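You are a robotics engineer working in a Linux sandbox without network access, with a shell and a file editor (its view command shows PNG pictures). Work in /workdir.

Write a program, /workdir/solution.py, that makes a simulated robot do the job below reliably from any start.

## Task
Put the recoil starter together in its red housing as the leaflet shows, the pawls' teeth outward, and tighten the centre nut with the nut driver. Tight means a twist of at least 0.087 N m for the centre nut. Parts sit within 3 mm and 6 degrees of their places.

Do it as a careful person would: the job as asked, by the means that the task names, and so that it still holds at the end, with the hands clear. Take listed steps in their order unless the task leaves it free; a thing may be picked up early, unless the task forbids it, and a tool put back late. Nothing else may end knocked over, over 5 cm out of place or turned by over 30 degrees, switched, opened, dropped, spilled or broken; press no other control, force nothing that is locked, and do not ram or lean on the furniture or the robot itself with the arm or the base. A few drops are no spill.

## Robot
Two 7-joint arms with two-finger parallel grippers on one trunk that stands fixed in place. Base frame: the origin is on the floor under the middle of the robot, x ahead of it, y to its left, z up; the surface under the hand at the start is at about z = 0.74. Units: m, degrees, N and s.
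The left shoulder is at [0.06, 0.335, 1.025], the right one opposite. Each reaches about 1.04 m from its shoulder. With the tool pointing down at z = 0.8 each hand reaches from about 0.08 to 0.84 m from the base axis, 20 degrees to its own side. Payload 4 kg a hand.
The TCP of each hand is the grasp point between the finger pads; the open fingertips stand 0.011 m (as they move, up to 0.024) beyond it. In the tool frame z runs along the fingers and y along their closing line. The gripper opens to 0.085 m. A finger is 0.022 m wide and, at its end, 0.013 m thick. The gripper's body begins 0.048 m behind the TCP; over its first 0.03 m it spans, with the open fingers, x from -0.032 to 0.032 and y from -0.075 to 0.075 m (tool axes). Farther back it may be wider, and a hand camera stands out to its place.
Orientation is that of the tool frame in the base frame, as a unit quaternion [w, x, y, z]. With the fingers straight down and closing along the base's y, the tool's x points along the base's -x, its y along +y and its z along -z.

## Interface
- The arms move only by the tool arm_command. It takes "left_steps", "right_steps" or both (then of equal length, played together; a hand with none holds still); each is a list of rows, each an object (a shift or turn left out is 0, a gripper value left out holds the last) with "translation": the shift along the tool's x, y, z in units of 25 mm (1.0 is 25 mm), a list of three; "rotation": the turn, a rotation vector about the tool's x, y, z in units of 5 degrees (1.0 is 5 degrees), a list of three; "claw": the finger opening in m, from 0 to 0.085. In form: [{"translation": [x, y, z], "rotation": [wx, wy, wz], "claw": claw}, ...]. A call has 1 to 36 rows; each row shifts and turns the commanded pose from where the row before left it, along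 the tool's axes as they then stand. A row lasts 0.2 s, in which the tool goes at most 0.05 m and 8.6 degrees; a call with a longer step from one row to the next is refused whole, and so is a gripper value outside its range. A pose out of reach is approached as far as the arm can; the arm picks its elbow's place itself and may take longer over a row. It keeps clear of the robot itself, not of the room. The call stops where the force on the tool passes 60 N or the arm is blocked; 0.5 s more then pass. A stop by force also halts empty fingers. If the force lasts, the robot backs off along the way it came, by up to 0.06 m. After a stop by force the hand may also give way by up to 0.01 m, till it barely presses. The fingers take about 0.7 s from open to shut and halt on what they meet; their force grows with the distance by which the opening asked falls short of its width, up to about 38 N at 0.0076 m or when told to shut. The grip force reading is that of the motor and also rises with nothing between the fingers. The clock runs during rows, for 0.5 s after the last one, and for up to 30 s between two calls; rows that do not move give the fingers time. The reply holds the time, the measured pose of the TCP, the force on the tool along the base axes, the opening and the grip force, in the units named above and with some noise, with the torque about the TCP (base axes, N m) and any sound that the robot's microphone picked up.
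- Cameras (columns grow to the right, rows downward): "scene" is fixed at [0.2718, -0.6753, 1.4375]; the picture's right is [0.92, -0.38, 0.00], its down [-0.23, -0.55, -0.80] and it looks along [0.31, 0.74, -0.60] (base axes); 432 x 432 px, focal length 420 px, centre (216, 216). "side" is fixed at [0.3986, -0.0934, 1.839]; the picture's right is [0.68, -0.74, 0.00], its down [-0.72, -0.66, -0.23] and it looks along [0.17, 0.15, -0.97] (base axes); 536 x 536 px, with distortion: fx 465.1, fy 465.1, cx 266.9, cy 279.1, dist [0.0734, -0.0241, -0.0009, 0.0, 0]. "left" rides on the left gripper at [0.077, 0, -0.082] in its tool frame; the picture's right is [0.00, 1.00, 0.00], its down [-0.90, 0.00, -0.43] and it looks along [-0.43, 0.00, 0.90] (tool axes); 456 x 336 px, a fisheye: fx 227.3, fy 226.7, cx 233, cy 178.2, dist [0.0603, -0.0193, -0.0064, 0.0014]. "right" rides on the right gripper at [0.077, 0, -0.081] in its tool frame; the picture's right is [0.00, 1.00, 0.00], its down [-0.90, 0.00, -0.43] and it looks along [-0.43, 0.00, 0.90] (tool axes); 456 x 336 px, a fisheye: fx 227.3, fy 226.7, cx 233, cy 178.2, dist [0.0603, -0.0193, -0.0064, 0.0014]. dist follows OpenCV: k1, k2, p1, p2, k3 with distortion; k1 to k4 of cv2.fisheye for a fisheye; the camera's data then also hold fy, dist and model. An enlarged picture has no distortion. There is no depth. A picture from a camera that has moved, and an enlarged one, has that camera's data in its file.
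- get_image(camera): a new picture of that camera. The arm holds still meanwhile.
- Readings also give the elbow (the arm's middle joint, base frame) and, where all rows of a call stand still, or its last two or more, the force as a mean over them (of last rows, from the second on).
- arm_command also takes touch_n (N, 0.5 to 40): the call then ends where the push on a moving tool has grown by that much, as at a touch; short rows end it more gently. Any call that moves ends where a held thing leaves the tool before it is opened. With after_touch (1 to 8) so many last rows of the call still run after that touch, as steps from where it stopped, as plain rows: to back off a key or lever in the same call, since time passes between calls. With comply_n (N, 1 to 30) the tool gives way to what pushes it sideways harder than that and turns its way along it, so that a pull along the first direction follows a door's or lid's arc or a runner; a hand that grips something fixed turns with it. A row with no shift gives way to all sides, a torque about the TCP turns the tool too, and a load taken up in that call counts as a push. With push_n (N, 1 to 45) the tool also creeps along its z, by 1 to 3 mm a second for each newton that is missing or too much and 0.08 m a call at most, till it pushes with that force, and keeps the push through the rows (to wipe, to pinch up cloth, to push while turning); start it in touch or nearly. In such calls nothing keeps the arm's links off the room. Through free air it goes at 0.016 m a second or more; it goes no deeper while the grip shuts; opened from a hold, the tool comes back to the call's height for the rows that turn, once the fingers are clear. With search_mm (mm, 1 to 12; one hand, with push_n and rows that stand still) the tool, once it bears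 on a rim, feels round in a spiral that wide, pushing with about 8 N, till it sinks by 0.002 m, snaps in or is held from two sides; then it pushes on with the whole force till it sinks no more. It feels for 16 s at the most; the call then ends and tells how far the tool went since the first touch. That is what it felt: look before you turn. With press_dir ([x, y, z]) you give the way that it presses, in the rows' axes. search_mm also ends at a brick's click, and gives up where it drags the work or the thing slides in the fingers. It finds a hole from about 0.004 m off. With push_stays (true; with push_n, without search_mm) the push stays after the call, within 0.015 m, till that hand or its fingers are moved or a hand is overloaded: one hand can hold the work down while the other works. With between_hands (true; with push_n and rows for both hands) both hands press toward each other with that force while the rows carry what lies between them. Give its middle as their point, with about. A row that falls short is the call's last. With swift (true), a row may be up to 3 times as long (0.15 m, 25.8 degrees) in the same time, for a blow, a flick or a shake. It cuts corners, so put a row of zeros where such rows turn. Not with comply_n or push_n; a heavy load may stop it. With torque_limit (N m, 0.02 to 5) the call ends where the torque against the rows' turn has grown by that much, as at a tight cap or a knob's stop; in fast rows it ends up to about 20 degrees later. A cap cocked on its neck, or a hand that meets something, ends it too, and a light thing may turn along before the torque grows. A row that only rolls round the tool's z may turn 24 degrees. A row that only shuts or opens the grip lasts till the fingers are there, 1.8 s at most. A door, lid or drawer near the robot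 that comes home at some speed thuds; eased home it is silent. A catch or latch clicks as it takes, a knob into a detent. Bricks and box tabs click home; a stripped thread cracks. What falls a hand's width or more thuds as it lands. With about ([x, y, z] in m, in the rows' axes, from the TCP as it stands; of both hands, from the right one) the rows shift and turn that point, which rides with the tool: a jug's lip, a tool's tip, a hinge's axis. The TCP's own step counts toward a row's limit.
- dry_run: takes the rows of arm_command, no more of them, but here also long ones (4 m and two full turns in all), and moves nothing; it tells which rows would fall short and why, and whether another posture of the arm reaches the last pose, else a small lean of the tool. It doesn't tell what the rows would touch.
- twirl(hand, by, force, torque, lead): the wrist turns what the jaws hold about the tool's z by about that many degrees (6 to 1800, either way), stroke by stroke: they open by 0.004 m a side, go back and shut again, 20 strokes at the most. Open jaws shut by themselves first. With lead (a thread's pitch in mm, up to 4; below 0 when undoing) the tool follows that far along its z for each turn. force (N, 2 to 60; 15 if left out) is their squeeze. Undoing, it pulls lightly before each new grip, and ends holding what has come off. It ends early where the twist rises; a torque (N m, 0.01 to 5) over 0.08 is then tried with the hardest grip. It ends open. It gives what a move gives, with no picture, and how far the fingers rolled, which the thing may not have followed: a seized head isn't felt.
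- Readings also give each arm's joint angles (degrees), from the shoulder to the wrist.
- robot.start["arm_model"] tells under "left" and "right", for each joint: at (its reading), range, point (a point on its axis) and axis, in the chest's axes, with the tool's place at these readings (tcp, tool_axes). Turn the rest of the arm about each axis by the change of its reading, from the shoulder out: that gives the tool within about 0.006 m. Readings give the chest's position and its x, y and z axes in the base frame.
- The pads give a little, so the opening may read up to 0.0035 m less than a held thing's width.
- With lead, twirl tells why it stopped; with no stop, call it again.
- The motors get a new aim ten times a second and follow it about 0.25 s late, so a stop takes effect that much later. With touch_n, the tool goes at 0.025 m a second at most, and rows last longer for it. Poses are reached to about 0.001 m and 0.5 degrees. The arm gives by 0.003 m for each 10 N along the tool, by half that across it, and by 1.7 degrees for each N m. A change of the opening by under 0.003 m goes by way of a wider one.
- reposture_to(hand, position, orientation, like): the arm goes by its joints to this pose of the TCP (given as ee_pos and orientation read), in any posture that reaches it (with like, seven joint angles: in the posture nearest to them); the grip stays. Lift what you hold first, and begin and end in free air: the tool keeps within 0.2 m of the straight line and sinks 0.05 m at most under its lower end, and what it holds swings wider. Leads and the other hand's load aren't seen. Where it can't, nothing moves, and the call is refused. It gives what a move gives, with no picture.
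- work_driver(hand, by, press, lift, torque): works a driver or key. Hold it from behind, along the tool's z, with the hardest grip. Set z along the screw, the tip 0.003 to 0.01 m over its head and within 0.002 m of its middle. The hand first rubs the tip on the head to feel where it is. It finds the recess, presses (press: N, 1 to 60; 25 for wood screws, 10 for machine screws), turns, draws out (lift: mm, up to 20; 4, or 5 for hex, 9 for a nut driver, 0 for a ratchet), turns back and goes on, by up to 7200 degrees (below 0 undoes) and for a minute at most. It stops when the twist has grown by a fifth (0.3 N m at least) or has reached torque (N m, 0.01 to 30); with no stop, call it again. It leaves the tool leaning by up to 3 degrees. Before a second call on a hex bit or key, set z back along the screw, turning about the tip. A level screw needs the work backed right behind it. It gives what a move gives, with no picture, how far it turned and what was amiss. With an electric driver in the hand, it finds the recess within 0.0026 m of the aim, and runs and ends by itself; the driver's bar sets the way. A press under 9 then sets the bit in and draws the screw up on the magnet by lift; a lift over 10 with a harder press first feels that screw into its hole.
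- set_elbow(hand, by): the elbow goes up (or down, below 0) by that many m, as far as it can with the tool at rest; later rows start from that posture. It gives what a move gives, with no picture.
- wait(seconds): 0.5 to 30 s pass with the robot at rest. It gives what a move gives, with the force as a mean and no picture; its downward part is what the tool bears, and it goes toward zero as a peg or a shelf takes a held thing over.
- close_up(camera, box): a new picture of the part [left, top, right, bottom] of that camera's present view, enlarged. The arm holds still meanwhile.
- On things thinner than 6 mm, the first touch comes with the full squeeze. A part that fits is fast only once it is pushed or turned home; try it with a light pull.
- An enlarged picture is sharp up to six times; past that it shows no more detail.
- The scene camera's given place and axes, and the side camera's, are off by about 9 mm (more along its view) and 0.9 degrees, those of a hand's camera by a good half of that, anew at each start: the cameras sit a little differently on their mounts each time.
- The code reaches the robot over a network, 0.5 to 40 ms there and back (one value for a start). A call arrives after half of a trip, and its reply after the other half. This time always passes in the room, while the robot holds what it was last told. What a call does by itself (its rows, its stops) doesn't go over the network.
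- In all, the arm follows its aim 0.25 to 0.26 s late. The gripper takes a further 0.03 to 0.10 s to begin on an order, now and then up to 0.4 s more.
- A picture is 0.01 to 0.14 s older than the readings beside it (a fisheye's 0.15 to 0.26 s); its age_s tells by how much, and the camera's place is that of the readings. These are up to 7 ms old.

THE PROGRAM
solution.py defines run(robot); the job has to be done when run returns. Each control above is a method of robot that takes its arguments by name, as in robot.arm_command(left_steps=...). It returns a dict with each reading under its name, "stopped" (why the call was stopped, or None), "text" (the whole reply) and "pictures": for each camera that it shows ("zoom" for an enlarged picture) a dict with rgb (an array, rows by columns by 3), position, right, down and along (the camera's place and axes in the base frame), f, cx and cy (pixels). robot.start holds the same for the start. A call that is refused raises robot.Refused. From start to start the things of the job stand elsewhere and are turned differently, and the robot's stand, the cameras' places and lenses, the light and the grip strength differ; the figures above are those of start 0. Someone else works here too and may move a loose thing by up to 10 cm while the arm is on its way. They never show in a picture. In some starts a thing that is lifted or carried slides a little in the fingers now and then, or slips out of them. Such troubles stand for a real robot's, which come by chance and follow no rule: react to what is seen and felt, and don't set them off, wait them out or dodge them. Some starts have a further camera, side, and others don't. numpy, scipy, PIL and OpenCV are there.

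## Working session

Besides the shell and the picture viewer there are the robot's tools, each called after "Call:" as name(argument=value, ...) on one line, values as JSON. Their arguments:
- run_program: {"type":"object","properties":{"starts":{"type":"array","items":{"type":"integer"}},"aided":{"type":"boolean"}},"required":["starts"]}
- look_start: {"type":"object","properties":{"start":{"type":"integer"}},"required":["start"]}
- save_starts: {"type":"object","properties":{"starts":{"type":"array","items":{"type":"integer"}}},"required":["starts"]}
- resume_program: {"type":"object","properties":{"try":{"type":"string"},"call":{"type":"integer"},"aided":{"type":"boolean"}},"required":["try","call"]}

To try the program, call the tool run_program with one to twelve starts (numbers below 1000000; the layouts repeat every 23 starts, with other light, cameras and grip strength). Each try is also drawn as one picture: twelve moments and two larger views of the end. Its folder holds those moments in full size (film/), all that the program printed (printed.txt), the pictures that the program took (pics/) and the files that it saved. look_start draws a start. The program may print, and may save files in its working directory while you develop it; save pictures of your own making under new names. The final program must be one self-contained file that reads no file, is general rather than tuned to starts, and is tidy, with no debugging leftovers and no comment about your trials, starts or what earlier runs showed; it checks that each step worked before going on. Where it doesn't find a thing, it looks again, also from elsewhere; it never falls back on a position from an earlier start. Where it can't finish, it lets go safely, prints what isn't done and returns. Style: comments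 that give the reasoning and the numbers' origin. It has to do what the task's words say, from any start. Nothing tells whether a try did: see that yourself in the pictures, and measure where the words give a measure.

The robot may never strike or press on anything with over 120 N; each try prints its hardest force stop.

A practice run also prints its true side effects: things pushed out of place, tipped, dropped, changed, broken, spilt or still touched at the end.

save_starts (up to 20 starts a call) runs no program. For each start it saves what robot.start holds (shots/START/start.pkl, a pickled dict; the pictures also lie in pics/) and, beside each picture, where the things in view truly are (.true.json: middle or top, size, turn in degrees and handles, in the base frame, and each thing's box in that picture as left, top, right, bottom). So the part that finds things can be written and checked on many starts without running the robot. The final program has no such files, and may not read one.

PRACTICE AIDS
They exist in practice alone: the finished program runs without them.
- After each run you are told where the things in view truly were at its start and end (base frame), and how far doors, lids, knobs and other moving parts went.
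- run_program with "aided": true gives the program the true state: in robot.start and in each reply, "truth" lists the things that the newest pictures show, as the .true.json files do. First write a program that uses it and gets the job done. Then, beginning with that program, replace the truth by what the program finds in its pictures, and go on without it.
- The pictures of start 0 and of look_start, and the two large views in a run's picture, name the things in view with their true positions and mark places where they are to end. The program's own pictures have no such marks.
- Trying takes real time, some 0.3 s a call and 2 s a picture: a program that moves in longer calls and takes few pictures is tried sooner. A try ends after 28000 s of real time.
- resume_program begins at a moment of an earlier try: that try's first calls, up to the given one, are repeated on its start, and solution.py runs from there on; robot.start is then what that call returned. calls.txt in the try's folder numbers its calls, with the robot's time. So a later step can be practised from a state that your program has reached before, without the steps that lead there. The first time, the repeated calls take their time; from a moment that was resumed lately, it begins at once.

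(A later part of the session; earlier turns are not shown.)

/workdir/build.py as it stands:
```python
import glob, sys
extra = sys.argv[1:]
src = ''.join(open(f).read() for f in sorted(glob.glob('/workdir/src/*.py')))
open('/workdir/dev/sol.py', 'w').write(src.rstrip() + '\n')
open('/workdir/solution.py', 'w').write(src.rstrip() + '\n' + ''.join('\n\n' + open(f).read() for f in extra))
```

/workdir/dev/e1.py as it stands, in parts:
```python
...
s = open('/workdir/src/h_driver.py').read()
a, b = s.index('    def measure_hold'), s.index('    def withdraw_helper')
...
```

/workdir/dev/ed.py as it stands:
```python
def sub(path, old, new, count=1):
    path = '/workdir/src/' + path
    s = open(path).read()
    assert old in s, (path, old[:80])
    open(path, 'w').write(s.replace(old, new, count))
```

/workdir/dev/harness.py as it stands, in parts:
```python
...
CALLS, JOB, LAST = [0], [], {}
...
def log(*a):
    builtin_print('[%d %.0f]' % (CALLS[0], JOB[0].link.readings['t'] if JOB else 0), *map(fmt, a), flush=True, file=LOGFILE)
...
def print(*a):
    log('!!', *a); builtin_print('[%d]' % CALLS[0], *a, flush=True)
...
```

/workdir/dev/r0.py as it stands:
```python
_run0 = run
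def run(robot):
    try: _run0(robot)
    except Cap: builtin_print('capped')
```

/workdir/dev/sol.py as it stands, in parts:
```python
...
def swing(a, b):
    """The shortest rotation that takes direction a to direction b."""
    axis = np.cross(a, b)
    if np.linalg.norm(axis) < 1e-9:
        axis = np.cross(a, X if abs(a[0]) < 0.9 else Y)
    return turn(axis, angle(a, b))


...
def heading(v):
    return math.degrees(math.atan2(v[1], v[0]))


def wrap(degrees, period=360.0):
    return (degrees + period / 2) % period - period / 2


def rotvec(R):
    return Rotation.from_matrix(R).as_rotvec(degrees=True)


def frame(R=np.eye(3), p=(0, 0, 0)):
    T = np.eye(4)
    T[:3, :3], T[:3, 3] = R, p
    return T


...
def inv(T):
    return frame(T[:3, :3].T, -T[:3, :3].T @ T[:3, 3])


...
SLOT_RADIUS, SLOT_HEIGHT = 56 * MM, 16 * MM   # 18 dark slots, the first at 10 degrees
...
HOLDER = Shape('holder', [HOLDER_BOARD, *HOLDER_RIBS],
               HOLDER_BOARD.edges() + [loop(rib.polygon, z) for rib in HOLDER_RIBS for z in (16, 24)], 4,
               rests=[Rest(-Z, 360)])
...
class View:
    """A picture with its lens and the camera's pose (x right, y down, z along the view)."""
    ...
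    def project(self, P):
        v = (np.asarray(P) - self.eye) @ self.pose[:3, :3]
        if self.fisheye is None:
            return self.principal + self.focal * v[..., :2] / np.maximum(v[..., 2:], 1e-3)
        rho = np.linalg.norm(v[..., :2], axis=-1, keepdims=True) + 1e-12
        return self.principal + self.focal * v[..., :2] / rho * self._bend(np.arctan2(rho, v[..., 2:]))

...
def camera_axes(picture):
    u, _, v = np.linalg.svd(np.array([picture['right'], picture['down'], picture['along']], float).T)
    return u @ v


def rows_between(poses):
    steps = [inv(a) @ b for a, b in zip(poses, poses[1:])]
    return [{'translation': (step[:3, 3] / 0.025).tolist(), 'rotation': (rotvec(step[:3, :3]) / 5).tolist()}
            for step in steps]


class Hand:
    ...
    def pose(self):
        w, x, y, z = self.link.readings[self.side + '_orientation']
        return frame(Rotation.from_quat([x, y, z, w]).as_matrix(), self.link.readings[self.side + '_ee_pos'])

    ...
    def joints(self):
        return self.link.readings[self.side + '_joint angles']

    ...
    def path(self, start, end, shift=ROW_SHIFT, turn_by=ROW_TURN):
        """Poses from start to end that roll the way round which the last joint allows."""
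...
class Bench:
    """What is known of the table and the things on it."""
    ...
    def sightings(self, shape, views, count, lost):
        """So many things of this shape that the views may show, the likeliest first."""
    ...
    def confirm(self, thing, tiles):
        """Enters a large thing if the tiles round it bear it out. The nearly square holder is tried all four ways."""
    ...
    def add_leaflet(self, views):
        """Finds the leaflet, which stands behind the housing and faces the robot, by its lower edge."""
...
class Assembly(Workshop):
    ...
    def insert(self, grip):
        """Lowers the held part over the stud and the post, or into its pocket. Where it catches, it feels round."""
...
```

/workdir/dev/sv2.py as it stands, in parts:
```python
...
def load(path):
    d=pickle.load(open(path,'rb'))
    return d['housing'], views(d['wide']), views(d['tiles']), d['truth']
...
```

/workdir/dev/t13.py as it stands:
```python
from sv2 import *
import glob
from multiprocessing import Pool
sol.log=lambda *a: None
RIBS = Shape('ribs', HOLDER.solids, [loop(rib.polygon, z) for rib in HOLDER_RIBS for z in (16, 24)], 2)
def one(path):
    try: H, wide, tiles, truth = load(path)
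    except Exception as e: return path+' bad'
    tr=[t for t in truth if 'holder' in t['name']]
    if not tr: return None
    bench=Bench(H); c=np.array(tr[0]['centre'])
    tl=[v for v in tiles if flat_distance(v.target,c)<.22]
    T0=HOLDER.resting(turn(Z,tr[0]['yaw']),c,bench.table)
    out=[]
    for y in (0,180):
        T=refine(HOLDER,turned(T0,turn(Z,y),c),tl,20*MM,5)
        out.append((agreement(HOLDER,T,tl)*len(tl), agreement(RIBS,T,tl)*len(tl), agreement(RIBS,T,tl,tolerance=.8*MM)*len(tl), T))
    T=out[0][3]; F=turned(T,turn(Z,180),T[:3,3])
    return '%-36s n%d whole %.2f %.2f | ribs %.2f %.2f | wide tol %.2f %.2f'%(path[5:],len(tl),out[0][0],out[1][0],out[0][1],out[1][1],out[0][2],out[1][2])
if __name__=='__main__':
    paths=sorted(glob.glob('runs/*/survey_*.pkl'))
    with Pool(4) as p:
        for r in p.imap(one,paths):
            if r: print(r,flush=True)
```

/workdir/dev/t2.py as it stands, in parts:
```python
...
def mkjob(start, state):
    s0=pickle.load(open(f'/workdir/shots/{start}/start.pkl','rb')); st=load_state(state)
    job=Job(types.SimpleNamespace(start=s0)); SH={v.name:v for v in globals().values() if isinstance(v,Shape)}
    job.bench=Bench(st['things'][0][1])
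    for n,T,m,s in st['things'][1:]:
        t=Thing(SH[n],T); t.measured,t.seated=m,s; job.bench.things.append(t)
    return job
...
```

```bash
cd /workdir; echo $PYTHONPATH; timeout 560 python3 dev/t13.py > v/t13.txt 2>&1; wc -l v/t13.txt; cut -c1-110 v/t13.txt | head -100
```

```text
90 v/t13.txt
043_start10/survey_205.pkl           n5 whole 3.81 3.27 | ribs 0.99 -0.09 | wide tol 1.06 -0.27
043_start10/survey_260.pkl           n5 whole 3.70 3.18 | ribs 0.93 -0.10 | wide tol 1.00 -0.24
043_start10/survey_312.pkl           n5 whole 2.86 2.31 | ribs 1.10 -0.12 | wide tol 1.30 -0.25
043_start10/survey_450.pkl           n5 whole 3.80 3.28 | ribs 0.96 -0.09 | wide tol 1.05 -0.26
043_start10/survey_496.pkl           n5 whole 3.80 3.23 | ribs 1.02 -0.06 | wide tol 1.06 -0.15
043_start10/survey_52.pkl            n5 whole 3.67 3.26 | ribs 0.81 -0.09 | wide tol 0.82 -0.24
043_start10/survey_703.pkl           n5 whole 3.92 3.31 | ribs 1.14 -0.06 | wide tol 1.22 -0.15
043_start10/survey_741.pkl           n5 whole 4.01 3.41 | ribs 1.16 -0.04 | wide tol 1.28 -0.08
043_start2/survey_156.pkl            n5 whole 3.72 2.21 | ribs 0.93 -0.14 | wide tol 0.98 -0.44
043_start2/survey_198.pkl            n5 whole 3.73 2.24 | ribs 0.95 -0.13 | wide tol 0.98 -0.41
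043_start2/survey_424.pkl            n5 whole 3.81 2.22 | ribs 1.40 -0.14 | wide tol 1.48 -0.46
043_start2/survey_462.pkl            n5 whole 3.91 3.01 | ribs 1.37 -0.15 | wide tol 1.47 -0.50
043_start2/survey_52.pkl             n5 whole 3.62 2.27 | ribs 0.88 -0.14 | wide tol 0.96 -0.44
043_start5/survey_161.pkl            n6 whole 4.72 4.48 | ribs 0.29 -0.08 | wide tol 0.25 -0.26
043_start5/survey_203.pkl            n6 whole 4.70 4.47 | ribs 0.28 -0.08 | wide tol 0.25 -0.24
043_start5/survey_411.pkl            n6 whole 4.75 4.45 | ribs 0.46 -0.07 | wide tol 0.47 -0.23
043_start5/survey_448.pkl            n6 whole 4.69 4.38 | ribs 0.41 -0.07 | wide tol 0.44 -0.25
043_start5/survey_52.pkl             n6 whole 4.69 4.46 | ribs 0.28 -0.08 | wide tol 0.25 -0.24
043_start5/survey_532.pkl            n6 whole 4.79 4.42 | ribs 0.67 -0.07 | wide tol 0.68 -0.24
043_start5/survey_603.pkl            n6 whole 4.80 4.45 | ribs 0.65 -0.08 | wide tol 0.67 -0.27
043_start5/survey_660.pkl            n6 whole 4.67 4.33 | ribs 0.64 -0.08 | wide tol 0.66 -0.25
043_start5/survey_702.pkl            n6 whole 4.80 4.45 | ribs 0.65 -0.09 | wide tol 0.67 -0.26
043_start5/survey_748.pkl            n6 whole 4.78 4.41 | ribs 0.62 -0.08 | wide tol 0.66 -0.26
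043_start5/survey_790.pkl            n6 whole 4.86 4.45 | ribs 0.64 -0.08 | wide tol 0.67 -0.27
048_start1/survey_189.pkl            n4 whole 2.73 2.66 | ribs 0.53 -0.03 | wide tol 0.53 -0.07
048_start1/survey_423.pkl            n4 whole 2.97 2.66 | ribs 1.26 -0.02 | wide tol 1.31 -0.06
048_start1/survey_467.pkl            n4 whole 2.94 2.65 | ribs 1.27 -0.02 | wide tol 1.33 -0.06
048_start1/survey_509.pkl            n4 whole 2.91 2.66 | ribs 1.23 -0.03 | wide tol 1.30 -0.07
048_start1/survey_52.pkl             n4 whole 2.73 2.60 | ribs 0.53 -0.02 | wide tol 0.55 -0.05
048_start1/survey_555.pkl            n4 whole 2.89 2.62 | ribs 1.26 -0.02 | wide tol 1.31 -0.06
048_start1/survey_597.pkl            n4 whole 2.97 2.68 | ribs 1.28 -0.02 | wide tol 1.33 -0.06
048_start1/survey_643.pkl            n4 whole 2.75 2.60 | ribs 1.27 -0.02 | wide tol 1.34 -0.05
048_start1/survey_685.pkl            n4 whole 2.88 2.62 | ribs 1.27 -0.03 | wide tol 1.34 -0.07
048_start5/survey_233.pkl            n6 whole 4.60 4.28 | ribs 0.44 -0.08 | wide tol 0.45 -0.25
048_start5/survey_310.pkl            n6 whole 4.49 4.19 | ribs 0.47 -0.10 | wide tol 0.51 -0.27
048_start5/survey_415.pkl            n6 whole 4.46 4.17 | ribs 0.43 -0.07 | wide tol 0.45 -0.24
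048_start5/survey_514.pkl            n6 whole 4.57 4.08 | ribs 0.49 -0.10 | wide tol 0.53 -0.28
048_start5/survey_52.pkl             n6 whole 4.45 4.17 | ribs 0.29 -0.07 | wide tol 0.25 -0.22
048_start5/survey_595.pkl            n6 whole 4.67 4.11 | ribs 0.50 -0.09 | wide tol 0.51 -0.23
048_start5/survey_684.pkl            n6 whole 4.61 4.31 | ribs 0.46 -0.08 | wide tol 0.50 -0.23
048_start6/survey_191.pkl            n4 whole 2.50 2.11 | ribs 0.72 -0.16 | wide tol 0.83 -0.42
048_start6/survey_264.pkl            n4 whole 2.82 2.27 | ribs 0.85 -0.17 | wide tol 0.90 -0.46
048_start6/survey_304.pkl            n4 whole 2.26 1.94 | ribs 0.68 -0.14 | wide tol 0.78 -0.37
048_start6/survey_399.pkl            n4 whole 2.94 2.34 | ribs 0.87 -0.16 | wide tol 0.92 -0.45
048_start6/survey_469.pkl            n4 whole 2.97 2.42 | ribs 0.89 -0.17 | wide tol 0.85 -0.52
048_start6/survey_52.pkl             n4 whole 2.36 1.97 | ribs 0.49 -0.17 | wide tol 0.54 -0.41
048_start6/survey_552.pkl            n4 whole 2.56 2.18 | ribs 0.74 -0.17 | wide tol 0.83 -0.43
048_start6/survey_610.pkl            n4 whole 2.86 2.28 | ribs 0.88 -0.15 | wide tol 0.94 -0.42
048_start6/survey_678.pkl            n4 whole 2.95 2.33 | ribs 0.82 -0.20 | wide tol 0.85 -0.56
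048_start6/survey_748.pkl            n4 whole 2.78 2.25 | ribs 0.85 -0.16 | wide tol 0.94 -0.43
048_start6/survey_816.pkl            n4 whole 3.07 2.44 | ribs 0.93 -0.18 | wide tol 0.90 -0.52
048_start6/survey_924.pkl            n4 whole 2.75 2.25 | ribs 0.78 -0.23 | wide tol 0.90 -0.60
049_start5/survey_52.pkl             n6 whole 4.68 4.42 | ribs 0.29 -0.07 | wide tol 0.25 -0.24
049_start6/survey_306.pkl            n4 whole 3.04 2.38 | ribs 0.84 -0.21 | wide tol 0.88 -0.57
049_start6/survey_52.pkl             n4 whole 2.90 2.15 | ribs 0.61 -0.17 | wide tol 0.63 -0.44
050_start1/survey_141.pkl            n4 whole 2.79 2.68 | ribs 0.53 -0.02 | wide tol 0.53 -0.09
050_start1/survey_187.pkl            n4 whole 2.81 2.69 | ribs 0.54 -0.02 | wide tol 0.54 -0.07
050_start1/survey_263.pkl            n4 whole 2.72 2.63 | ribs 0.55 -0.02 | wide tol 0.56 -0.07
050_start1/survey_313.pkl            n4 whole 2.84 2.70 | ribs 0.53 -0.02 | wide tol 0.54 -0.06
050_start1/survey_389.pkl            n4 whole 2.75 2.67 | ribs 0.55 -0.03 | wide tol 0.54 -0.08
050_start1/survey_52.pkl             n4 whole 2.66 2.65 | ribs 0.54 -0.02 | wide tol 0.55 -0.06
050_start11/survey_177.pkl           n5 whole 3.91 3.29 | ribs 1.16 -0.05 | wide tol 1.18 -0.21
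050_start11/survey_374.pkl           n5 whole 3.97 3.32 | ribs 1.16 -0.06 | wide tol 1.19 -0.20
050_start11/survey_52.pkl            n5 whole 3.64 3.24 | ribs 0.34 -0.06 | wide tol 0.33 -0.22
050_start2/survey_52.pkl             n5 whole 3.63 2.19 | ribs 0.82 -0.16 | wide tol 0.96 -0.47
050_start9/survey_52.pkl             n5 whole 3.60 3.29 | ribs 0.41 -0.03 | wide tol 0.40 -0.15
052_start0/survey_131.pkl            n4 whole 2.79 1.85 | ribs 0.76 -0.24 | wide tol 0.91 -0.70
052_start0/survey_208.pkl            n4 whole 2.90 2.13 | ribs 0.78 -0.21 | wide tol 0.83 -0.60
052_start0/survey_312.pkl            n4 whole 2.90 2.08 | ribs 0.99 -0.21 | wide tol 1.08 -0.61
052_start0/survey_52.pkl             n4 whole 2.88 2.08 | ribs 0.80 -0.21 | wide tol 0.85 -0.62
052_start1/survey_52.pkl             n4 whole 2.69 2.64 | ribs 0.52 -0.03 | wide tol 0.53 -0.07
052_start24/survey_52.pkl            n4 whole 2.82 2.70 | ribs 0.54 0.03 | wide tol 0.53 -0.03
054_start14/survey_132.pkl           n6 whole 2.32 1.49 | ribs 0.72 -0.16 | wide tol 0.92 -0.30
054_start14/survey_287.pkl           n6 whole 2.44 1.51 | ribs 0.87 -0.19 | wide tol 1.15 -0.63
054_start14/survey_375.pkl           n6 whole 3.41 2.21 | ribs 1.14 -0.18 | wide tol 1.28 -0.61
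054_start14/survey_52.pkl            n6 whole 3.19 2.25 | ribs 0.85 -0.16 | wide tol 1.00 -0.27
055_start14/survey_220.pkl           n6 whole 2.84 1.76 | ribs 1.19 -0.17 | wide tol 1.26 -0.54
055_start14/survey_52.pkl            n6 whole 2.73 2.65 | ribs 1.01 -0.13 | wide tol 1.02 -0.21
055_start14/survey_629.pkl           n6 whole 3.86 2.70 | ribs 1.37 -0.18 | wide tol 1.47 -0.54
055_start14/survey_669.pkl           n6 whole 2.89 1.73 | ribs 1.35 -0.18 | wide tol 1.46 -0.55
055_start14/survey_711.pkl           n6 whole 3.77 2.61 | ribs 1.37 -0.17 | wide tol 1.46 -0.53
055_start14/survey_753.pkl           n6 whole 2.83 1.69 | ribs 1.37 -0.18 | wide tol 1.46 -0.54
055_start14/survey_795.pkl           n6 whole 3.87 2.69 | ribs 1.37 -0.18 | wide tol 1.45 -0.56
056_start14/survey_109.pkl           n6 whole 2.84 1.81 | ribs 0.98 -0.14 | wide tol 1.01 -0.18
056_start14/survey_179.pkl           n6 whole 3.64 2.68 | ribs 0.95 -0.14 | wide tol 0.99 -0.19
056_start14/survey_229.pkl           n6 whole 2.73 1.75 | ribs 0.97 -0.15 | wide tol 1.02 -0.24
056_start14/survey_299.pkl           n6 whole 2.55 1.66 | ribs 0.98 -0.12 | wide tol 1.02 -0.19
056_start14/survey_355.pkl           n6 whole 2.73 1.75 | ribs 0.99 -0.14 | wide tol 1.01 -0.22
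056_start14/survey_421.pkl           n6 whole 2.85 1.82 | ribs 0.99 -0.14 | wide tol 1.01 -0.21
061_start21/survey_52.pkl            n6 whole 4.07 3.94 | ribs 0.21 -0.02 | wide tol 0.19 -0.04
```

```bash
cd /workdir; cat runs/060_start21/pics/060_zoom.json | cut -c1-600; echo; ls runs/060_start21/pics | grep png | sed -n 1,38p | tr '\n' ' '; cat > dev/t14.py <<'EOF'
"""Replays a survey of a run without logs, with the mounts and housing of another run of the same start."""
from sv2 import *
import json, glob
from PIL import Image
run, other = sys.argv[1:3]; first=int(sys.argv[3])
st=pickle.load(open(sorted(glob.glob(other+'/state_*.pkl'),key=lambda p:int(p.split('_')[-1][:-4]))[0],'rb'))
def view(path, side):
    d=json.load(open(path[:-4]+'.json')); d['rgb']=np.array(Image.open(path))
    mount, camera_turn, aim, lens, sh = st['hands'][side]
    axes=camera_axes(d); p0=camera_turn.T@np.array([.077,0,-.082 if side=='left' else -.081])
    return View(d, frame(axes, np.array(d['position'])-axes@p0)@mount)
files=[f for f in sorted(glob.glob(run+'/pics/*.png')) if int(f.split('/')[-1][:3])>=first][:24]
H,wide0,tiles0,truth=load(other+'/survey_52.pkl')
wide,tiles=[],[]
for f in files:
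    if 'zoom' not in f:
        side=f.split('_')[-1][:-4]; v=view(f,side); o=wide0[len(wide)]; v.rgb=v.rgb[:len(o.rgb)]; wide.append(v)
    else: v=view(f,side); o=tiles0[len(tiles)]; tiles.append(v)
    v.target,v.radius=o.target,o.radius
print([ (np.linalg.norm(a.eye-b.eye)*1e3).round(1) for a,b in zip(tiles,tiles0)])
bench=Bench(H); bench.add_leaflet(wide)
for th in bench.sightings(HOLDER,wide,10,False):
    r=bench.confirm(th,tiles); print(th.centre, heading(th.pose[:3,0]), r)
    if r: break
EOF
```

```text
{"position": [0.6488, -0.3775, 1.1309], "right": [1.0, -0.0006, -0.0005], "down": [-0.0003, -0.9029, 0.43], "along": [-0.0007, -0.43, -0.9029], "f": 795.6, "cx": 221.6, "cy": 463.7, "age_s": 0.183}

000_left.png 000_right.png 000_scene.png 000_side.png 005_right.png 008_zoom.png 010_zoom.png 013_zoom.png 015_zoom.png 019_zoom.png 022_zoom.png 024_zoom.png 027_zoom.png 030_left.png 031_zoom.png 032_zoom.png 033_zoom.png 035_left.png 036_zoom.png 037_zoom.png 038_zoom.png 040_left.png 041_zoom.png 042_zoom.png 043_zoom.png 047_right.png 048_zoom.png 049_zoom.png 050_zoom.png 053_right.png 054_zoom.png 055_zoom.png 056_zoom.png 058_right.png 059_zoom.png 060_zoom.png 061_zoom.png 065_zoom.png 
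```

```bash
cd /workdir; python3 dev/t14.py runs/060_start21 runs/061_start21 30
```

```text
[np.float64(2.4), np.float64(2.3), np.float64(2.3), np.float64(2.3), np.float64(2.3), np.float64(2.2), np.float64(13.1), np.float64(13.1), np.float64(13.1), np.float64(3.2), np.float64(3.2), np.float64(3.2), np.float64(2.6), np.float64(2.6), np.float64(2.6), np.float64(3.4), np.float64(3.4), np.float64(3.4)]
confirm holder [4.16 1.8  3.94 1.85]
[ 0.576 -0.266  0.752] -102.48000020699263 <sol.Thing object at 0x7f28c921f750>
```

Call:
save_starts(starts=[20,21,22])

```text
shots/20: start.pkl, pics/000_scene.true.json, pics/000_right.true.json, pics/000_left.true.json, pics/000_side.true.json
shots/21: start.pkl, pics/000_scene.true.json, pics/000_right.true.json, pics/000_left.true.json, pics/000_side.true.json
shots/22: start.pkl, pics/000_scene.true.json, pics/000_right.true.json, pics/000_left.true.json, pics/000_side.true.json
```

```bash
cd /workdir; cat > dev/replay.py <<'EOF'
"""Feeds the pictures of a run to the logging version: python3 dev/replay.py RUN START PICTURES"""
import sys, os, json, glob, pickle, numpy as np
from PIL import Image
from scipy.spatial.transform import Rotation
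run, start, count = os.path.abspath(sys.argv[1]), sys.argv[2], int(sys.argv[3])
os.makedirs('/workdir/v/replay', exist_ok=True); os.chdir('/workdir/v/replay')
sys.path.insert(0, '/workdir/dev'); import sol
class Done(BaseException): pass
class Fake:
    class Refused(Exception): pass
    def __init__(s):
        s.start = pickle.load(open(f'/workdir/shots/{start}/start.pkl', 'rb')); s.r = {k: v for k, v in s.start.items() if k != 'pictures'}
        s.files = [f for f in sorted(glob.glob(run + '/pics/*.png')) if not os.path.basename(f).startswith('000')][:count]
        s.T, s.cam = {}, {}
        for side in ('left', 'right'):
            w, x, y, z = s.r[side + '_orientation']; s.T[side] = sol.frame(Rotation.from_quat([x, y, z, w]).as_matrix(), s.r[side + '_ee_pos'])
            p = s.start['pictures'][side]; s.cam[side] = sol.inv(s.T[side]) @ sol.frame(sol.camera_axes(p), p['position'])
    def reply(s):
        for side, T in s.T.items():
            if s.files:
                d = json.load(open(s.files[0][:-4] + '.json')); P = sol.frame(sol.camera_axes(d), d['position']) @ sol.inv(s.cam[side])
                if np.linalg.norm(P[:3, 3] - T[:3, 3]) < .007: T = P
            x, y, z, w = Rotation.from_matrix(T[:3, :3]).as_quat()
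            s.r = {**s.r, side + '_orientation': [w, x, y, z], side + '_ee_pos': T[:3, 3].tolist(), side + '_joint angles': sol.POSTURE, 'stopped': None, 'text': ''}
        return s.r
    def reposture_to(s, hand, position, orientation, like):
        w, x, y, z = orientation; s.T[hand] = sol.frame(Rotation.from_quat([x, y, z, w]).as_matrix(), position); return s.reply()
    def arm_command(s, **k):
        for h in sol.JOB[0].hands:
            if h.side + '_steps' in k:
                T = h.aim
                for row in k[h.side + '_steps']:
                    T = T @ sol.frame(Rotation.from_rotvec(np.array(row.get('rotation', [0] * 3)) * 5, degrees=True).as_matrix(), np.array(row.get('translation', [0] * 3)) * .025)
                s.T[h.side] = T
        return s.reply()
    def picture(s, camera):
        if not s.files: raise Done()
        f = s.files.pop(0); d = json.load(open(f[:-4] + '.json')); d['rgb'] = np.array(Image.open(f))
        off = np.linalg.norm((s.T[camera] @ s.cam[camera])[:3, 3] - d['position'])
        if off > .007: sol.log('REPLAY OFF', os.path.basename(f), off)
        return d
    def get_image(s, camera): return {**s.r, 'pictures': {camera: s.picture(camera)}}
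    def close_up(s, camera, box): return {'pictures': {'zoom': s.picture(camera)}}
try: sol.run(Fake())
except Done: pass
print(open('log.txt').read())
EOF
python3 build.py dev/harness.py dev/r0.py; ls shots | tr '\n' ' '
```

```text
0 1 10 11 2 20 21 22 3 4 5 6 7 8 9 
```

```bash
cd /workdir; timeout 500 python3 dev/replay.py runs/060_start21 21 47 2>&1 | tail -30 | cut -c1-200
```

```text
    ~~~~~~~~~~~~~^^^^^^^^^^^^^
  File "/workdir/dev/sol.py", line 2315, in persevere
    if step():
       ~~~~^^
  File "/workdir/dev/sol.py", line 2271, in get_ready
    self.calibrate()
    ~~~~~~~~~~~~~~^^
  File "/workdir/dev/sol.py", line 1479, in calibrate
    middle, sightings = self.find_housing(), []
                        ~~~~~~~~~~~~~~~~~^^
  File "/workdir/dev/sol.py", line 1470, in find_housing
    view = self.go_and_look(self.hand_for(point), point, None, 0.4, 40)
  File "/workdir/dev/sol.py", line 1460, in go_and_look
    self.travel(hand, tool, opening=0.085, still=STILL_ROWS, within=25 * MM)
    ~~~~~~~~~~~^^^^^^^^^^^^^^^^^^^^^^^^^^^^^^^^^^^^^^^^^^^^^^^^^^^^^^^^^^^^^
  File "/workdir/dev/sol.py", line 1449, in travel
    hand.move(*way, tool, **options)
    ~~~~~~~~~^^^^^^^^^^^^^^^^^^^^^^^
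  File "/workdir/dev/sol.py", line 830, in move
    stopped = self.command(rows[i:i + 36], **({'touch_n': touch} if touch else {}))['stopped']
              ~~~~~~~~~~~~^^^^^^^^^^^^^^^^^^^^^^^^^^^^^^^^^^^^^^^^^^^^^^^^^^^^^^^^^
  File "/workdir/dev/sol.py", line 816, in command
    return self.link.call('arm_command', **{self.side + '_steps': rows}, **options)
           ~~~~~~~~~~~~~~^^^^^^^^^^^^^^^^^^^^^^^^^^^^^^^^^^^^^^^^^^^^^^^^^^^^^^^^^^
  File "/workdir/dev/sol.py", line 716, in call
    reply = getattr(self.robot, control)(**arguments)
  File "/workdir/dev/replay.py", line 29, in arm_command
    for h in sol.JOB[0].hands:
             ^^^^^^^
AttributeError: module 'sol' has no attribute 'JOB'. Did you mean: 'Job'?
```

```bash
cd /workdir; cat build.py; sed -i "s#sys.path.insert(0, '/workdir/dev'); import sol#sys.path.insert(0, '/workdir'); import solution as sol#" dev/replay.py; timeout 500 python3 dev/replay.py runs/060_start21 21 47 2>&1 | tail -30 | cut -c1-200
```

```text
import glob, sys
extra = sys.argv[1:]
src = ''.join(open(f).read() for f in sorted(glob.glob('/workdir/src/*.py')))
open('/workdir/dev/sol.py', 'w').write(src.rstrip() + '\n')
open('/workdir/solution.py', 'w').write(src.rstrip() + '\n' + ''.join('\n\n' + open(f).read() for f in extra))
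[61] Trying again, as the right hand fell short.
[21 0] CHECKPOINT 14 cpu 3
[52 0] confirm holder [4.1  1.61 3.95 1.69]
[57 0] inspect rope reel 0.72 [0.5764, 0.2551, 0.7547] 0 0 [] 
[61 0] short  [0, 20, -30, 85, 10, 80, 140] [[-0.96, 0.281, 0.0, 0.759], [0.281, 0.96, 0.0, -0.401], [0.0, 0.0, -1.0, 0.882], [0.0, 0.0, 0.0, 1.0]]
[61 0] !! Trying again, as the right hand fell short.
[67 0] REPLAY OFF 073_zoom.png 0.1693
[68 0] REPLAY OFF 077_zoom.png 0.6792
[69 0] REPLAY OFF 079_zoom.png 0.5755
[70 0] REPLAY OFF 084_zoom.png 0.279
[72 0] REPLAY OFF 086_zoom.png 0.1901
[73 0] REPLAY OFF 089_zoom.png 0.1787
[74 0] REPLAY OFF 091_zoom.png 0.2161
[75 0] REPLAY OFF 093_zoom.png 0.2061
[77 0] REPLAY OFF 095_zoom.png 0.308
[78 0] REPLAY OFF 098_zoom.png 0.2261
[79 0] REPLAY OFF 100_zoom.png 0.2985
```

```bash
cd /workdir; sed -i "s#if np.linalg.norm(P\[:3, 3\] - T\[:3, 3\]) < .007: T = P#if np.linalg.norm(P[:3, 3] - T[:3, 3]) < .007 and np.abs(P - T).max() < .03: T = P#" dev/replay.py; timeout 500 python3 dev/replay.py runs/060_start21 21 47 2>&1 | tail -30 | cut -c1-200
```

```text
[21 0] CHECKPOINT 14 cpu 4
[52 0] confirm holder [4.1  1.61 3.95 1.69]
[57 0] inspect rope reel 0.72 [0.5764, 0.2551, 0.7547] 0 0 [] 
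[62 0] REPLAY OFF 073_zoom.png 0.0147
[62 0]   leaning? 0.62 0.62 8 [0.7799, -0.3547, 0.7431]
[62 0] inspect guide plate 0.62 [0.7779, -0.3539, 0.7458] 0 0 [] 
[64 0] REPLAY OFF 077_zoom.png 0.6033
[66 0] REPLAY OFF 079_zoom.png 0.443
[66 0] inspect guide plate 0.0 [0.7731, -0.351, 0.7458] 0 0 [] 
[69 0] REPLAY OFF 084_zoom.png 0.4472
[71 0] REPLAY OFF 086_zoom.png 0.4499
[71 0] inspect guide plate 0.0 [0.7294, 0.2264, 0.7756] 1 3 [] 
[74 0] REPLAY OFF 089_zoom.png 0.0701
[76 0] REPLAY OFF 091_zoom.png 0.0591
[76 0] inspect guide plate 0.02 [0.6452, -0.2022, 0.7716] 0 1 [] 
[79 0] REPLAY OFF 093_zoom.png 0.512
[81 0] REPLAY OFF 095_zoom.png 0.4981
[81 0]   leaning? 0.05 0.12 23 [0.5891, 0.2623, 0.7988]
[81 0] inspect guide plate 0.0 [0.6102, 0.2713, 0.757] 0 1 [] 
[83 0] REPLAY OFF 098_zoom.png 0.2528
[85 0] REPLAY OFF 100_zoom.png 0.2888
[85 0] inspect guide plate 0.0 [0.5677, -0.0369, 0.7618] 0 0 [] 
```

```bash
cd /workdir; python3 - <<'EOF'
import sys; sys.path.insert(0,'dev')
from ed import sub
sub('../dev/replay.py' if False else '/workdir/dev/replay.py', """        if off > .007: sol.log('REPLAY OFF', os.path.basename(f), off)
""", """        if off > .025: sol.log('REPLAY OFF', os.path.basename(f), off)
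        P = sol.frame(sol.camera_axes(d), d['position']) @ sol.inv(s.cam[camera]); x, y, z, w = Rotation.from_matrix(P[:3, :3]).as_quat()
        for r in (s.r, sol.JOB[0].link.readings): r.update({camera + '_orientation': [w, x, y, z], camera + '_ee_pos': P[:3, 3].tolist()})
""")
EOF
timeout 500 python3 dev/replay.py runs/060_start21 21 45 2>&1 | tail -30 | cut -c1-200
```

```text
[21 0] CHECKPOINT 14 cpu 4
[52 0] confirm holder [4.1  1.61 3.95 1.69]
[57 0] inspect rope reel 0.72 [0.5764, 0.2551, 0.7547] 0 0 [] 
[62 0] REPLAY OFF 073_zoom.png 0.0147
[62 0]   leaning? 0.62 0.62 8 [0.7799, -0.3547, 0.7431]
[62 0] inspect guide plate 0.62 [0.7779, -0.3539, 0.7458] 0 0 [] 
[64 0] REPLAY OFF 077_zoom.png 0.6033
[66 0] REPLAY OFF 079_zoom.png 0.443
[66 0] inspect guide plate 0.0 [0.7731, -0.351, 0.7458] 0 0 [] 
[69 0] REPLAY OFF 084_zoom.png 0.4472
[71 0] REPLAY OFF 086_zoom.png 0.4499
[71 0] inspect guide plate 0.0 [0.7294, 0.2264, 0.7756] 1 3 [] 
[74 0] REPLAY OFF 089_zoom.png 0.0701
[76 0] REPLAY OFF 091_zoom.png 0.0591
[76 0] inspect guide plate 0.02 [0.6452, -0.2022, 0.7716] 0 1 [] 
[79 0] REPLAY OFF 093_zoom.png 0.512
[81 0] REPLAY OFF 095_zoom.png 0.4981
[81 0]   leaning? 0.05 0.12 23 [0.5891, 0.2623, 0.7988]
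[81 0] inspect guide plate 0.0 [0.6102, 0.2713, 0.757] 0 1 [] 
Traceback (most recent call last):
  File "<stdin>", line 3, in <module>
  File "/workdir/dev/ed.py", line 3, in sub
    s = open(path).read()
        ~~~~^^^^^^
FileNotFoundError: [Errno 2] No such file or directory: '/workdir/src//workdir/dev/replay.py'
```

```bash
cd /workdir; python3 - <<'EOF'
import sys; sys.path.insert(0,'dev')
from ed import sub
sub('../dev/replay.py', """        if off > .007: sol.log('REPLAY OFF', os.path.basename(f), off)
""", """        if off > .025: sol.log('REPLAY OFF', os.path.basename(f), off)
        P = sol.frame(sol.camera_axes(d), d['position']) @ sol.inv(s.cam[camera]); x, y, z, w = Rotation.from_matrix(P[:3, :3]).as_quat()
        for r in (s.r, sol.JOB[0].link.readings): r.update({camera + '_orientation': [w, x, y, z], camera + '_ee_pos': P[:3, 3].tolist()})
""")
EOF
timeout 500 python3 dev/replay.py runs/060_start21 21 45 2>&1 | tail -30 | cut -c1-200
```

```text
[21 0] CHECKPOINT 14 cpu 4
[52 0] confirm holder [4.1  1.64 3.95 1.69]
[57 0] inspect rope reel 0.72 [0.5764, 0.2551, 0.7547] 0 0 [] 
[62 0] inspect guide plate 0.84 [0.777, -0.3533, 0.7458] 0 0 [] 
[67 0]   coils 0.9642
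[67 0] inspect spring cassette 0.77 [0.7394, 0.2277, 0.7458] 0 0 [] 
[67 0] confirm nut driver [1.19]
[72 0] inspect blue washer 0.78 [0.6384, -0.218, 0.766] 0 0 [] 
[76 0] inspect steel washer 0.78 [0.6249, -0.2761, 0.7645] 0 0 [] 
[78 0] REPLAY OFF 093_zoom.png 0.0367
[80 0] REPLAY OFF 095_zoom.png 0.0343
[80 0] inspect pawl 0.0 [0.7828, -0.2112, 0.7472] 0 0 [] 
```

```bash
cd /workdir; timeout 500 python3 dev/replay.py runs/061_start21 21 43 2>&1 | tail -30 | cut -c1-200; ls runs/061_start21/pics | grep png | sed -n 1,18p | tr '\n' ' '; for r in 060 061; do for n in 008 010 013 015 019 022 024 027; do cut -c1-140 runs/${r}_start21/pics/${n}_zoom.json; done; done
```

```text
[21 0] CHECKPOINT 14 cpu 4
[52 0] confirm holder [4.5  1.79 4.3  1.85]
[57 0] inspect rope reel 0.82 [0.5765, 0.2557, 0.7545] 0 0 [] 
[62 0] inspect guide plate 0.93 [0.777, -0.3531, 0.7456] 0 0 [] 
[67 0]   coils 0.9708
[67 0] inspect spring cassette 0.87 [0.7402, 0.2282, 0.7456] 0 0 [] 
[67 0] confirm nut driver [2.12]
[72 0] inspect blue washer 0.93 [0.6378, -0.218, 0.766] 0 0 [] 
[76 0] inspect steel washer 0.94 [0.6249, -0.2763, 0.7645] 0 0 [] 

000_left.png 000_right.png 000_scene.png 000_side.png 005_right.png 008_zoom.png 010_zoom.png 013_zoom.png 015_zoom.png 019_zoom.png 022_zoom.png 024_zoom.png 027_zoom.png 030_left.png 031_zoom.png 032_zoom.png 033_zoom.png 035_left.png {"position": [0.5139, -0.013, 0.9978], "right": [-0.2137, 0.9769, 0.0011], "down": [0.88, 0.192, 0.4345], "along": [0.4242, 0.0939, -0.9007]
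{"position": [0.4957, 0.0346, 0.9821], "right": [0.904, 0.1599, 0.3965], "down": [0.0576, -0.9646, 0.2573], "along": [0.4236, -0.2098, -0.88
{"position": [0.6935, 0.0222, 0.9911], "right": [0.2006, -0.9797, 0.0025], "down": [-0.8853, -0.1801, 0.4285], "along": [-0.4194, -0.0882, -
{"position": [0.5883, 0.0966, 1.0376], "right": [0.9818, 0.1897, 0.0041], "down": [0.1696, -0.887, 0.4294], "along": [0.0851, -0.4209, -0.90
{"position": [0.5216, 0.0187, 0.9996], "right": [0.1909, 0.9816, 0.0011], "down": [0.8872, -0.173, 0.4277], "along": [0.4201, -0.0808, -0.90
{"position": [0.5072, -0.0266, 0.9802], "right": [-0.905, 0.1497, -0.3982], "down": [0.0441, 0.964, 0.2621], "along": [0.4231, 0.2197, -0.87
{"position": [0.6861, -0.0116, 0.9896], "right": [-0.1953, -0.9808, -0.0023], "down": [-0.8866, 0.1755, 0.4279], "along": [-0.4192, 0.0856, 
{"position": [0.582, -0.1025, 1.0369], "right": [-0.9784, 0.2065, 0.0025], "down": [0.187, 0.8803, 0.436], "along": [0.0878, 0.427, -0.8999]
{"position": [0.5135, -0.0134, 0.9976], "right": [-0.2127, 0.9771, 0.0039], "down": [0.8814, 0.1901, 0.4325], "along": [0.4218, 0.0954, -0.9
{"position": [0.4952, 0.0342, 0.9819], "right": [0.9028, 0.1655, 0.397], "down": [0.0613, -0.9631, 0.262], "along": [0.4257, -0.2122, -0.879
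{"position": [0.6937, 0.0215, 0.9911], "right": [0.2026, -0.9792, -0.0012], "down": [-0.8841, -0.1835, 0.4299], "along": [-0.4211, -0.086, -
{"position": [0.588, 0.0971, 1.038], "right": [0.9814, 0.192, -0.0001], "down": [0.1733, -0.8856, 0.4309], "along": [0.0826, -0.423, -0.9024
{"position": [0.5191, 0.0173, 1.0017], "right": [0.1952, 0.9808, -0.0015], "down": [0.8846, -0.1753, 0.432], "along": [0.4235, -0.0856, -0.9
{"position": [0.5049, -0.028, 0.9814], "right": [-0.9042, 0.1533, -0.3986], "down": [0.0489, 0.9643, 0.26], "along": [0.4243, 0.2156, -0.879
{"position": [0.6853, -0.0128, 0.99], "right": [-0.2007, -0.9797, 0.0028], "down": [-0.8846, 0.1824, 0.4292], "along": [-0.421, 0.0836, -0.9
{"position": [0.5813, -0.1028, 1.0375], "right": [-0.9791, 0.2034, -0.0028], "down": [0.1821, 0.8827, 0.4332], "along": [0.0906, 0.4237, -0.
```

```bash
cd /workdir; cat > dev/r18.py <<'EOF'
_cal = calibrate
def calibrate(sightings):
    before = {h: h.mount.copy() for h, *_ in sightings}
    r = _cal(sightings)
    log('calibration', r[0], round(r[1], 2), round(r[2], 3), [len(s[2]) for s in sightings])
    for h, m in before.items():
        d = inv(m) @ h.mount; log('   ', h.side, d[:3, 3] * 1e3, rotvec(d[:3, :3]))
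    for h, v, uv, a, foot in sightings:
        a = np.round((a - math.radians(r[1])) / math.radians(20)) * math.radians(20) + math.radians(r[1])
        e = v.project(r[0] + SLOT_RADIUS * np.c_[np.cos(a), np.sin(a), 0 * a]) - uv
        log('      ', h.side, e.mean(0), e.std(0))
    return r
EOF
python3 build.py dev/harness.py dev/r0.py dev/r18.py; for r in 060 061; do timeout 500 python3 dev/replay.py runs/${r}_start21 21 9 2>&1 | tail -30 | cut -c1-200; done
```

```text
[21 0] calibration [0.6055, 0.0003, 0.7558] -9.14 0.208 [17, 17, 17, 18, 17, 17, 17, 17]
[21 0]     right [-3.86  5.4  -1.7 ] [ 0.45 -0.14 -0.85]
[21 0]     left [-3.96 -2.39 -3.64] [-0.04  0.23 -0.11]
[21 0]        right [0.34 0.16] [0.11 0.09]
[21 0]        right [-0.02 -0.27] [0.28 0.42]
[21 0]        right [-0.14  0.24] [0.11 0.2 ]
[21 0]        right [-0.06 -0.08] [0.14 0.11]
[21 0]        left [-1.62  0.18] [0.29 0.2 ]
[21 0]        left [0.02 0.08] [0.14 0.16]
[21 0]        left [ 1.57 -0.29] [0.33 0.09]
[21 0]        left [-0.01 -0.01] [0.2 0.2]
[21 0] CHECKPOINT 14 cpu 3

[21 0] calibration [0.6054, 0.0002, 0.7556] -10.29 0.159 [17, 17, 17, 18, 17, 17, 17, 17]
[21 0]     right [-2.77  4.84 -1.6 ] [ 0.36 -0.5   0.22]
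[21 0]     left [-2.48 -1.2  -3.57] [ 0.26 -0.12  0.92]
[21 0]        right [0.51 0.04] [0.09 0.1 ]
[21 0]        right [-0.1 -0.1] [0.37 0.61]
[21 0]        right [-0.08  0.17] [0.14 0.09]
[21 0]        right [-0.08 -0.08] [0.15 0.11]
[21 0]        left [-0.02  0.59] [0.17 0.15]
[21 0]        left [-0.03 -0.15] [0.14 0.17]
[21 0]        left [ 0.18 -0.09] [0.14 0.12]
[21 0]        left [-0.09 -0.14] [0.12 0.2 ]
[21 0] CHECKPOINT 14 cpu 3
```

```bash
cd /workdir; cat > dev/t15.py <<'EOF'
from sv2 import *
import glob
for run in sorted(glob.glob('runs/*')):
    f=sorted(glob.glob(run+'/state_2[0-9].pkl'))
    if not f: continue
    st=pickle.load(open(f[0],'rb')); H=st['things'][0][1]
    print(run[5:].ljust(12), (H[:3,3]*1e3).round(1), round(wrap(heading(H[:3,0]),120),2), *[np.r_[(st['hands'][s][0][:3,3])*1e3, rotvec(st['hands'][s][0][:3,:3])].round(1) for s in ('right','left')])
EOF
python3 dev/t15.py
```

```text
036_start1   [555.1 100.  739.5] -0.16 [   3.   -36.7 -103.4    0.3   -0.2    0.3] [ -1.2 -34.9 -94.3  -0.2  -0.3   0. ]
036_start4   [554.9 149.7 740.2] 0.11 [  -2.2  -35.1 -109.7    0.6    0.4   -0. ] [   5.8  -39.9 -108.4    0.1    0.3   -0.1]
036_start6   [505.   -0.2 740. ] -0.18 [  -0.4  -37.1 -111.2   -0.3    0.2    0.1] [  -2.1  -35.7 -107.    -0.1   -0.2    0.4]
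038_start2   [555.1  49.8 740. ] 0.02 [  -1.9  -35.1 -102.7    0.7   -0.2    0.3] [   0.8  -30.9 -110.7    0.4    0.    -0.1]
038_start3   [554.8  -0.4 740. ] -0.14 [  -0.7  -31.2 -110.6   -0.2    0.4    0.3] [  -2.1  -33.2 -105.7    0.    -0.2    0.4]
039_start5   [555.4 100.1 740.1] -0.06 [  -2.3  -34.7 -109.    -0.    -0.2   -0.2] [   3.6  -29.  -112.2   -0.3   -0.1   -0.1]
039_start7   [555.2 150.  739.5] 0.18 [   2.5  -44.4 -103.9   -0.2   -0.2   -0.1] [   6.4  -35.2 -118.5    0.1   -0.1   -0.2]
040_start23  [555.2  50.1 740. ] -0.39 [  3.5 -32.8 -99.9   0.1   0.2   0.9] [  -2.9  -35.7 -112.5    0.4    0.3    0.5]
040_start24  [554.9 100.  739.9] -0.6 [  -0.   -38.3 -103.7    0.1   -0.4    0.3] [  -0.6  -36.  -102.2    1.     0.1    0.9]
040_start25  [554.8  49.8 740.1] -0.02 [  -5.2  -38.5 -114.4   -0.5   -0.     0. ] [   1.6  -33.2 -111.5    0.3    0.3   -0.4]
040_start26  [555.1   0.1 740.6] -0.19 [   1.   -36.8 -100.1   -0.1   -0.1    0.1] [   1.4  -31.1 -114.8   -0.3   -0.5   -0.1]
040_start27  [555.2 149.9 740.2] -0.2 [   1.5  -34.9 -105.7    0.3    0.     0.7] [   0.2  -34.7 -108.9   -0.1   -0.3   -0.2]
040_start28  [555.1  99.8 740.2] -0.14 [   4.5  -30.5 -105.3    0.1    0.     0.3] [   0.1  -34.7 -110.4    0.     0.    -0.6]
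040_start29  [504.7   0.1 739.6] 0.1 [  -0.3  -38.9 -116.5   -0.5   -0.3    0.6] [  2.5 -30.6 -98.6  -0.4   0.    0.3]
040_start30  [555.3 150.  739.9] 0.56 [   1.2  -28.9 -108.7    0.4   -0.2   -0.5] [   0.5  -36.5 -103.6   -0.9   -0.1   -0.6]
040_start31  [555.3 100.1 740. ] -0.34 [   2.3  -34.8 -107.8   -0.6   -0.3   -0.3] [  -7.3  -34.  -101.     0.3    0.2    0.1]
040_start32  [504.9  99.9 739.7] -0.1 [   1.1  -36.2 -116.    -0.    -0.2   -0.8] [  -2.1  -40.5 -110.5   -0.    -0.6    0.4]
040_start33  [554.9  99.9 739.9] -0.17 [   6.   -33.6 -118.1   -0.4   -0.1    0.4] [   2.3  -34.6 -109.1    0.     0.1   -0.1]
040_start34  [555.  100.  739.7] 0.0 [ -0.4 -35.4 -99.9  -0.3   0.   -0.5] [   0.1  -31.5 -108.3   -0.2    0.1    0.4]
041_start2   [555.   49.8 739.7] 0.58 [  -2.5  -34.7 -102.3    0.8    0.    -0.3] [   0.4  -30.9 -110.3    0.4    0.2   -0.6]
041_start8   [555. 100. 740.] 0.51 [  -2.5  -34.9 -110.9   -0.3    0.2   -0.6] [  2.6 -31.1 -97.6  -0.1   0.   -0.5]
042_start10  [555.   99.8 739.9] 0.38 [   0.1  -35.4 -110.4   -1.     0.5   -0.4] [   2.   -36.  -113.4   -0.    -0.1   -1. ]
042_start23  [555.2  50.1 740.2] -0.3 [   3.4  -33.  -100.1    0.     0.3    0.8] [  -3.4  -35.4 -112.9    0.4    0.4    0.4]
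043_start10  [555.1  99.8 740. ] 0.41 [  -0.8  -35.9 -110.4   -1.1    0.7   -0.4] [   2.9  -36.3 -113.4   -0.1   -0.3   -1.1]
043_start2   [555.1  49.9 739.9] 0.16 [  -2.2  -35.2 -102.5    0.7   -0.1    0.1] [   1.1  -31.7 -110.3    0.2   -0.    -0.2]
043_start5   [555.4 100.  740.6] -0.23 [  -2.1  -34.8 -109.5   -0.1   -0.2   -0. ] [   3.4  -29.4 -112.6   -0.4   -0.1    0.1]
048_start1   [555. 100. 740.] 0.37 [   2.2  -36.4 -103.8    0.3    0.    -0.2] [ -0.9 -34.5 -94.8  -0.1  -0.3  -0.5]
048_start5   [555.3 100.1 740.4] 0.33 [  -3.4  -34.2 -109.1    0.     0.1   -0.5] [   2.3  -29.1 -112.5   -0.4    0.2   -0.4]
048_start6   [505.2  -0.2 740. ] -0.4 [  -1.2  -37.4 -111.2   -0.4    0.4    0.4] [  -2.9  -35.7 -106.8   -0.1   -0.1    0.7]
049_start5   [555.3 100.1 740. ] 0.07 [  -2.8  -34.7 -109.    -0.    -0.1   -0.3] [   2.8  -29.3 -112.1   -0.3    0.    -0.2]
049_start6   [505.1  -0.2 740.4] -0.37 [  -0.6  -36.9 -111.7   -0.3    0.3    0.3] [  -2.6  -36.2 -107.2   -0.3   -0.1    0.7]
050_start1   [554.9 100.  740. ] 0.36 [   2.9  -35.3 -103.9    0.5   -0.2   -0.2] [ -0.3 -34.1 -94.8  -0.   -0.4  -0.5]
050_start11  [555.  100.3 740.3] 0.23 [  -2.2  -37.9 -103.8   -0.1   -0.    -0.5] [  3.3 -33.1 -91.8   0.2  -0.    0.4]
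050_start2   [555.   49.8 740. ] 0.35 [  -2.6  -35.8 -102.5    0.5   -0.    -0. ] [   0.7  -31.9 -110.6    0.2    0.1   -0.4]
050_start9   [504.9  99.8 739.6] -0.1 [   1.9  -36.  -101.6   -0.2    0.2   -0.1] [  -3.4  -28.6 -105.2   -0.1   -0.     0.2]
052_start0   [555.1  49.8 739.8] 0.32 [   2.   -36.6 -103.     0.3    0.4   -0.2] [  -4.   -34.5 -105.     0.1    0.    -0. ]
052_start1   [555.  100.1 740. ] 0.08 [   2.4  -35.3 -104.     0.5   -0.1    0.1] [ -0.7 -34.2 -94.9  -0.1  -0.4  -0.2]
052_start24  [554.9  99.9 740.1] -0.34 [  -0.2  -38.5 -103.8    0.1   -0.3    0.1] [  -0.4  -37.2 -102.4    0.7    0.1    0.6]
053_start12  [555.3  50.  739.9] -0.17 [ -2.  -35.8 -92.9  -0.    0.1  -0. ] [   3.5  -28.5 -115.2    0.7    0.3    0.4]
053_start13  [605.  150.2 740.1] 0.23 [  -1.3  -38.6 -109.8   -0.5    0.4    0. ] [  -0.2  -37.  -119.1   -0.3   -0.1   -0. ]
053_start14  [655.1 -50.2 740.4] -0.05 [   1.5  -28.6 -101.8    0.    -0.2   -0.3] [   1.3  -36.8 -104.2   -0.5   -0.1    0.4]
053_start15  [605.2 -50.  740. ] 0.05 [   4.7  -34.4 -105.4    0.3   -0.     0.2] [   2.   -33.4 -105.5   -0.2    0.1   -0.1]
054_start14  [655.1 -50.2 740.1] 0.49 [   0.9  -27.9 -101.4    0.2   -0.    -0.8] [   1.   -36.3 -104.    -0.4    0.1   -0.1]
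055_start14  [655.  -50.2 740.1] 0.02 [   1.8  -29.  -101.5   -0.    -0.3   -0.4] [   1.2  -36.4 -103.9   -0.4   -0.     0.3]
058_start16  [554.9 -49.9 740. ] 0.2 [ -1.6 -40.  -99.2  -0.4   0.    0. ] [  -6.4  -33.4 -102.2   -0.1   -0.2   -0.3]
058_start17  [554.8 -50.4 740.1] 0.09 [   5.2  -37.8 -105.     0.7   -0.4    0. ] [  -2.2  -36.1 -113.2    0.4    0.2   -0.5]
059_start18  [655.1  99.9 739.4] -0.26 [   0.4  -35.1 -108.3   -0.2   -0.     0.4] [  -1.   -37.7 -108.1   -0.1   -0.1    0. ]
059_start19  [555.   99.9 740.1] 0.13 [  1.1 -37.3 -98.7  -0.   -0.2  -0.9] [  2.8 -30.3 -96.6   0.6  -0.1  -0.2]
061_start21  [605.1  -0.1 740.2] -0.4 [  -3.1  -30.1 -108.9    0.2   -0.4    0.4] [  -4.3  -34.1 -110.7    0.5    0.3    1.1]
```

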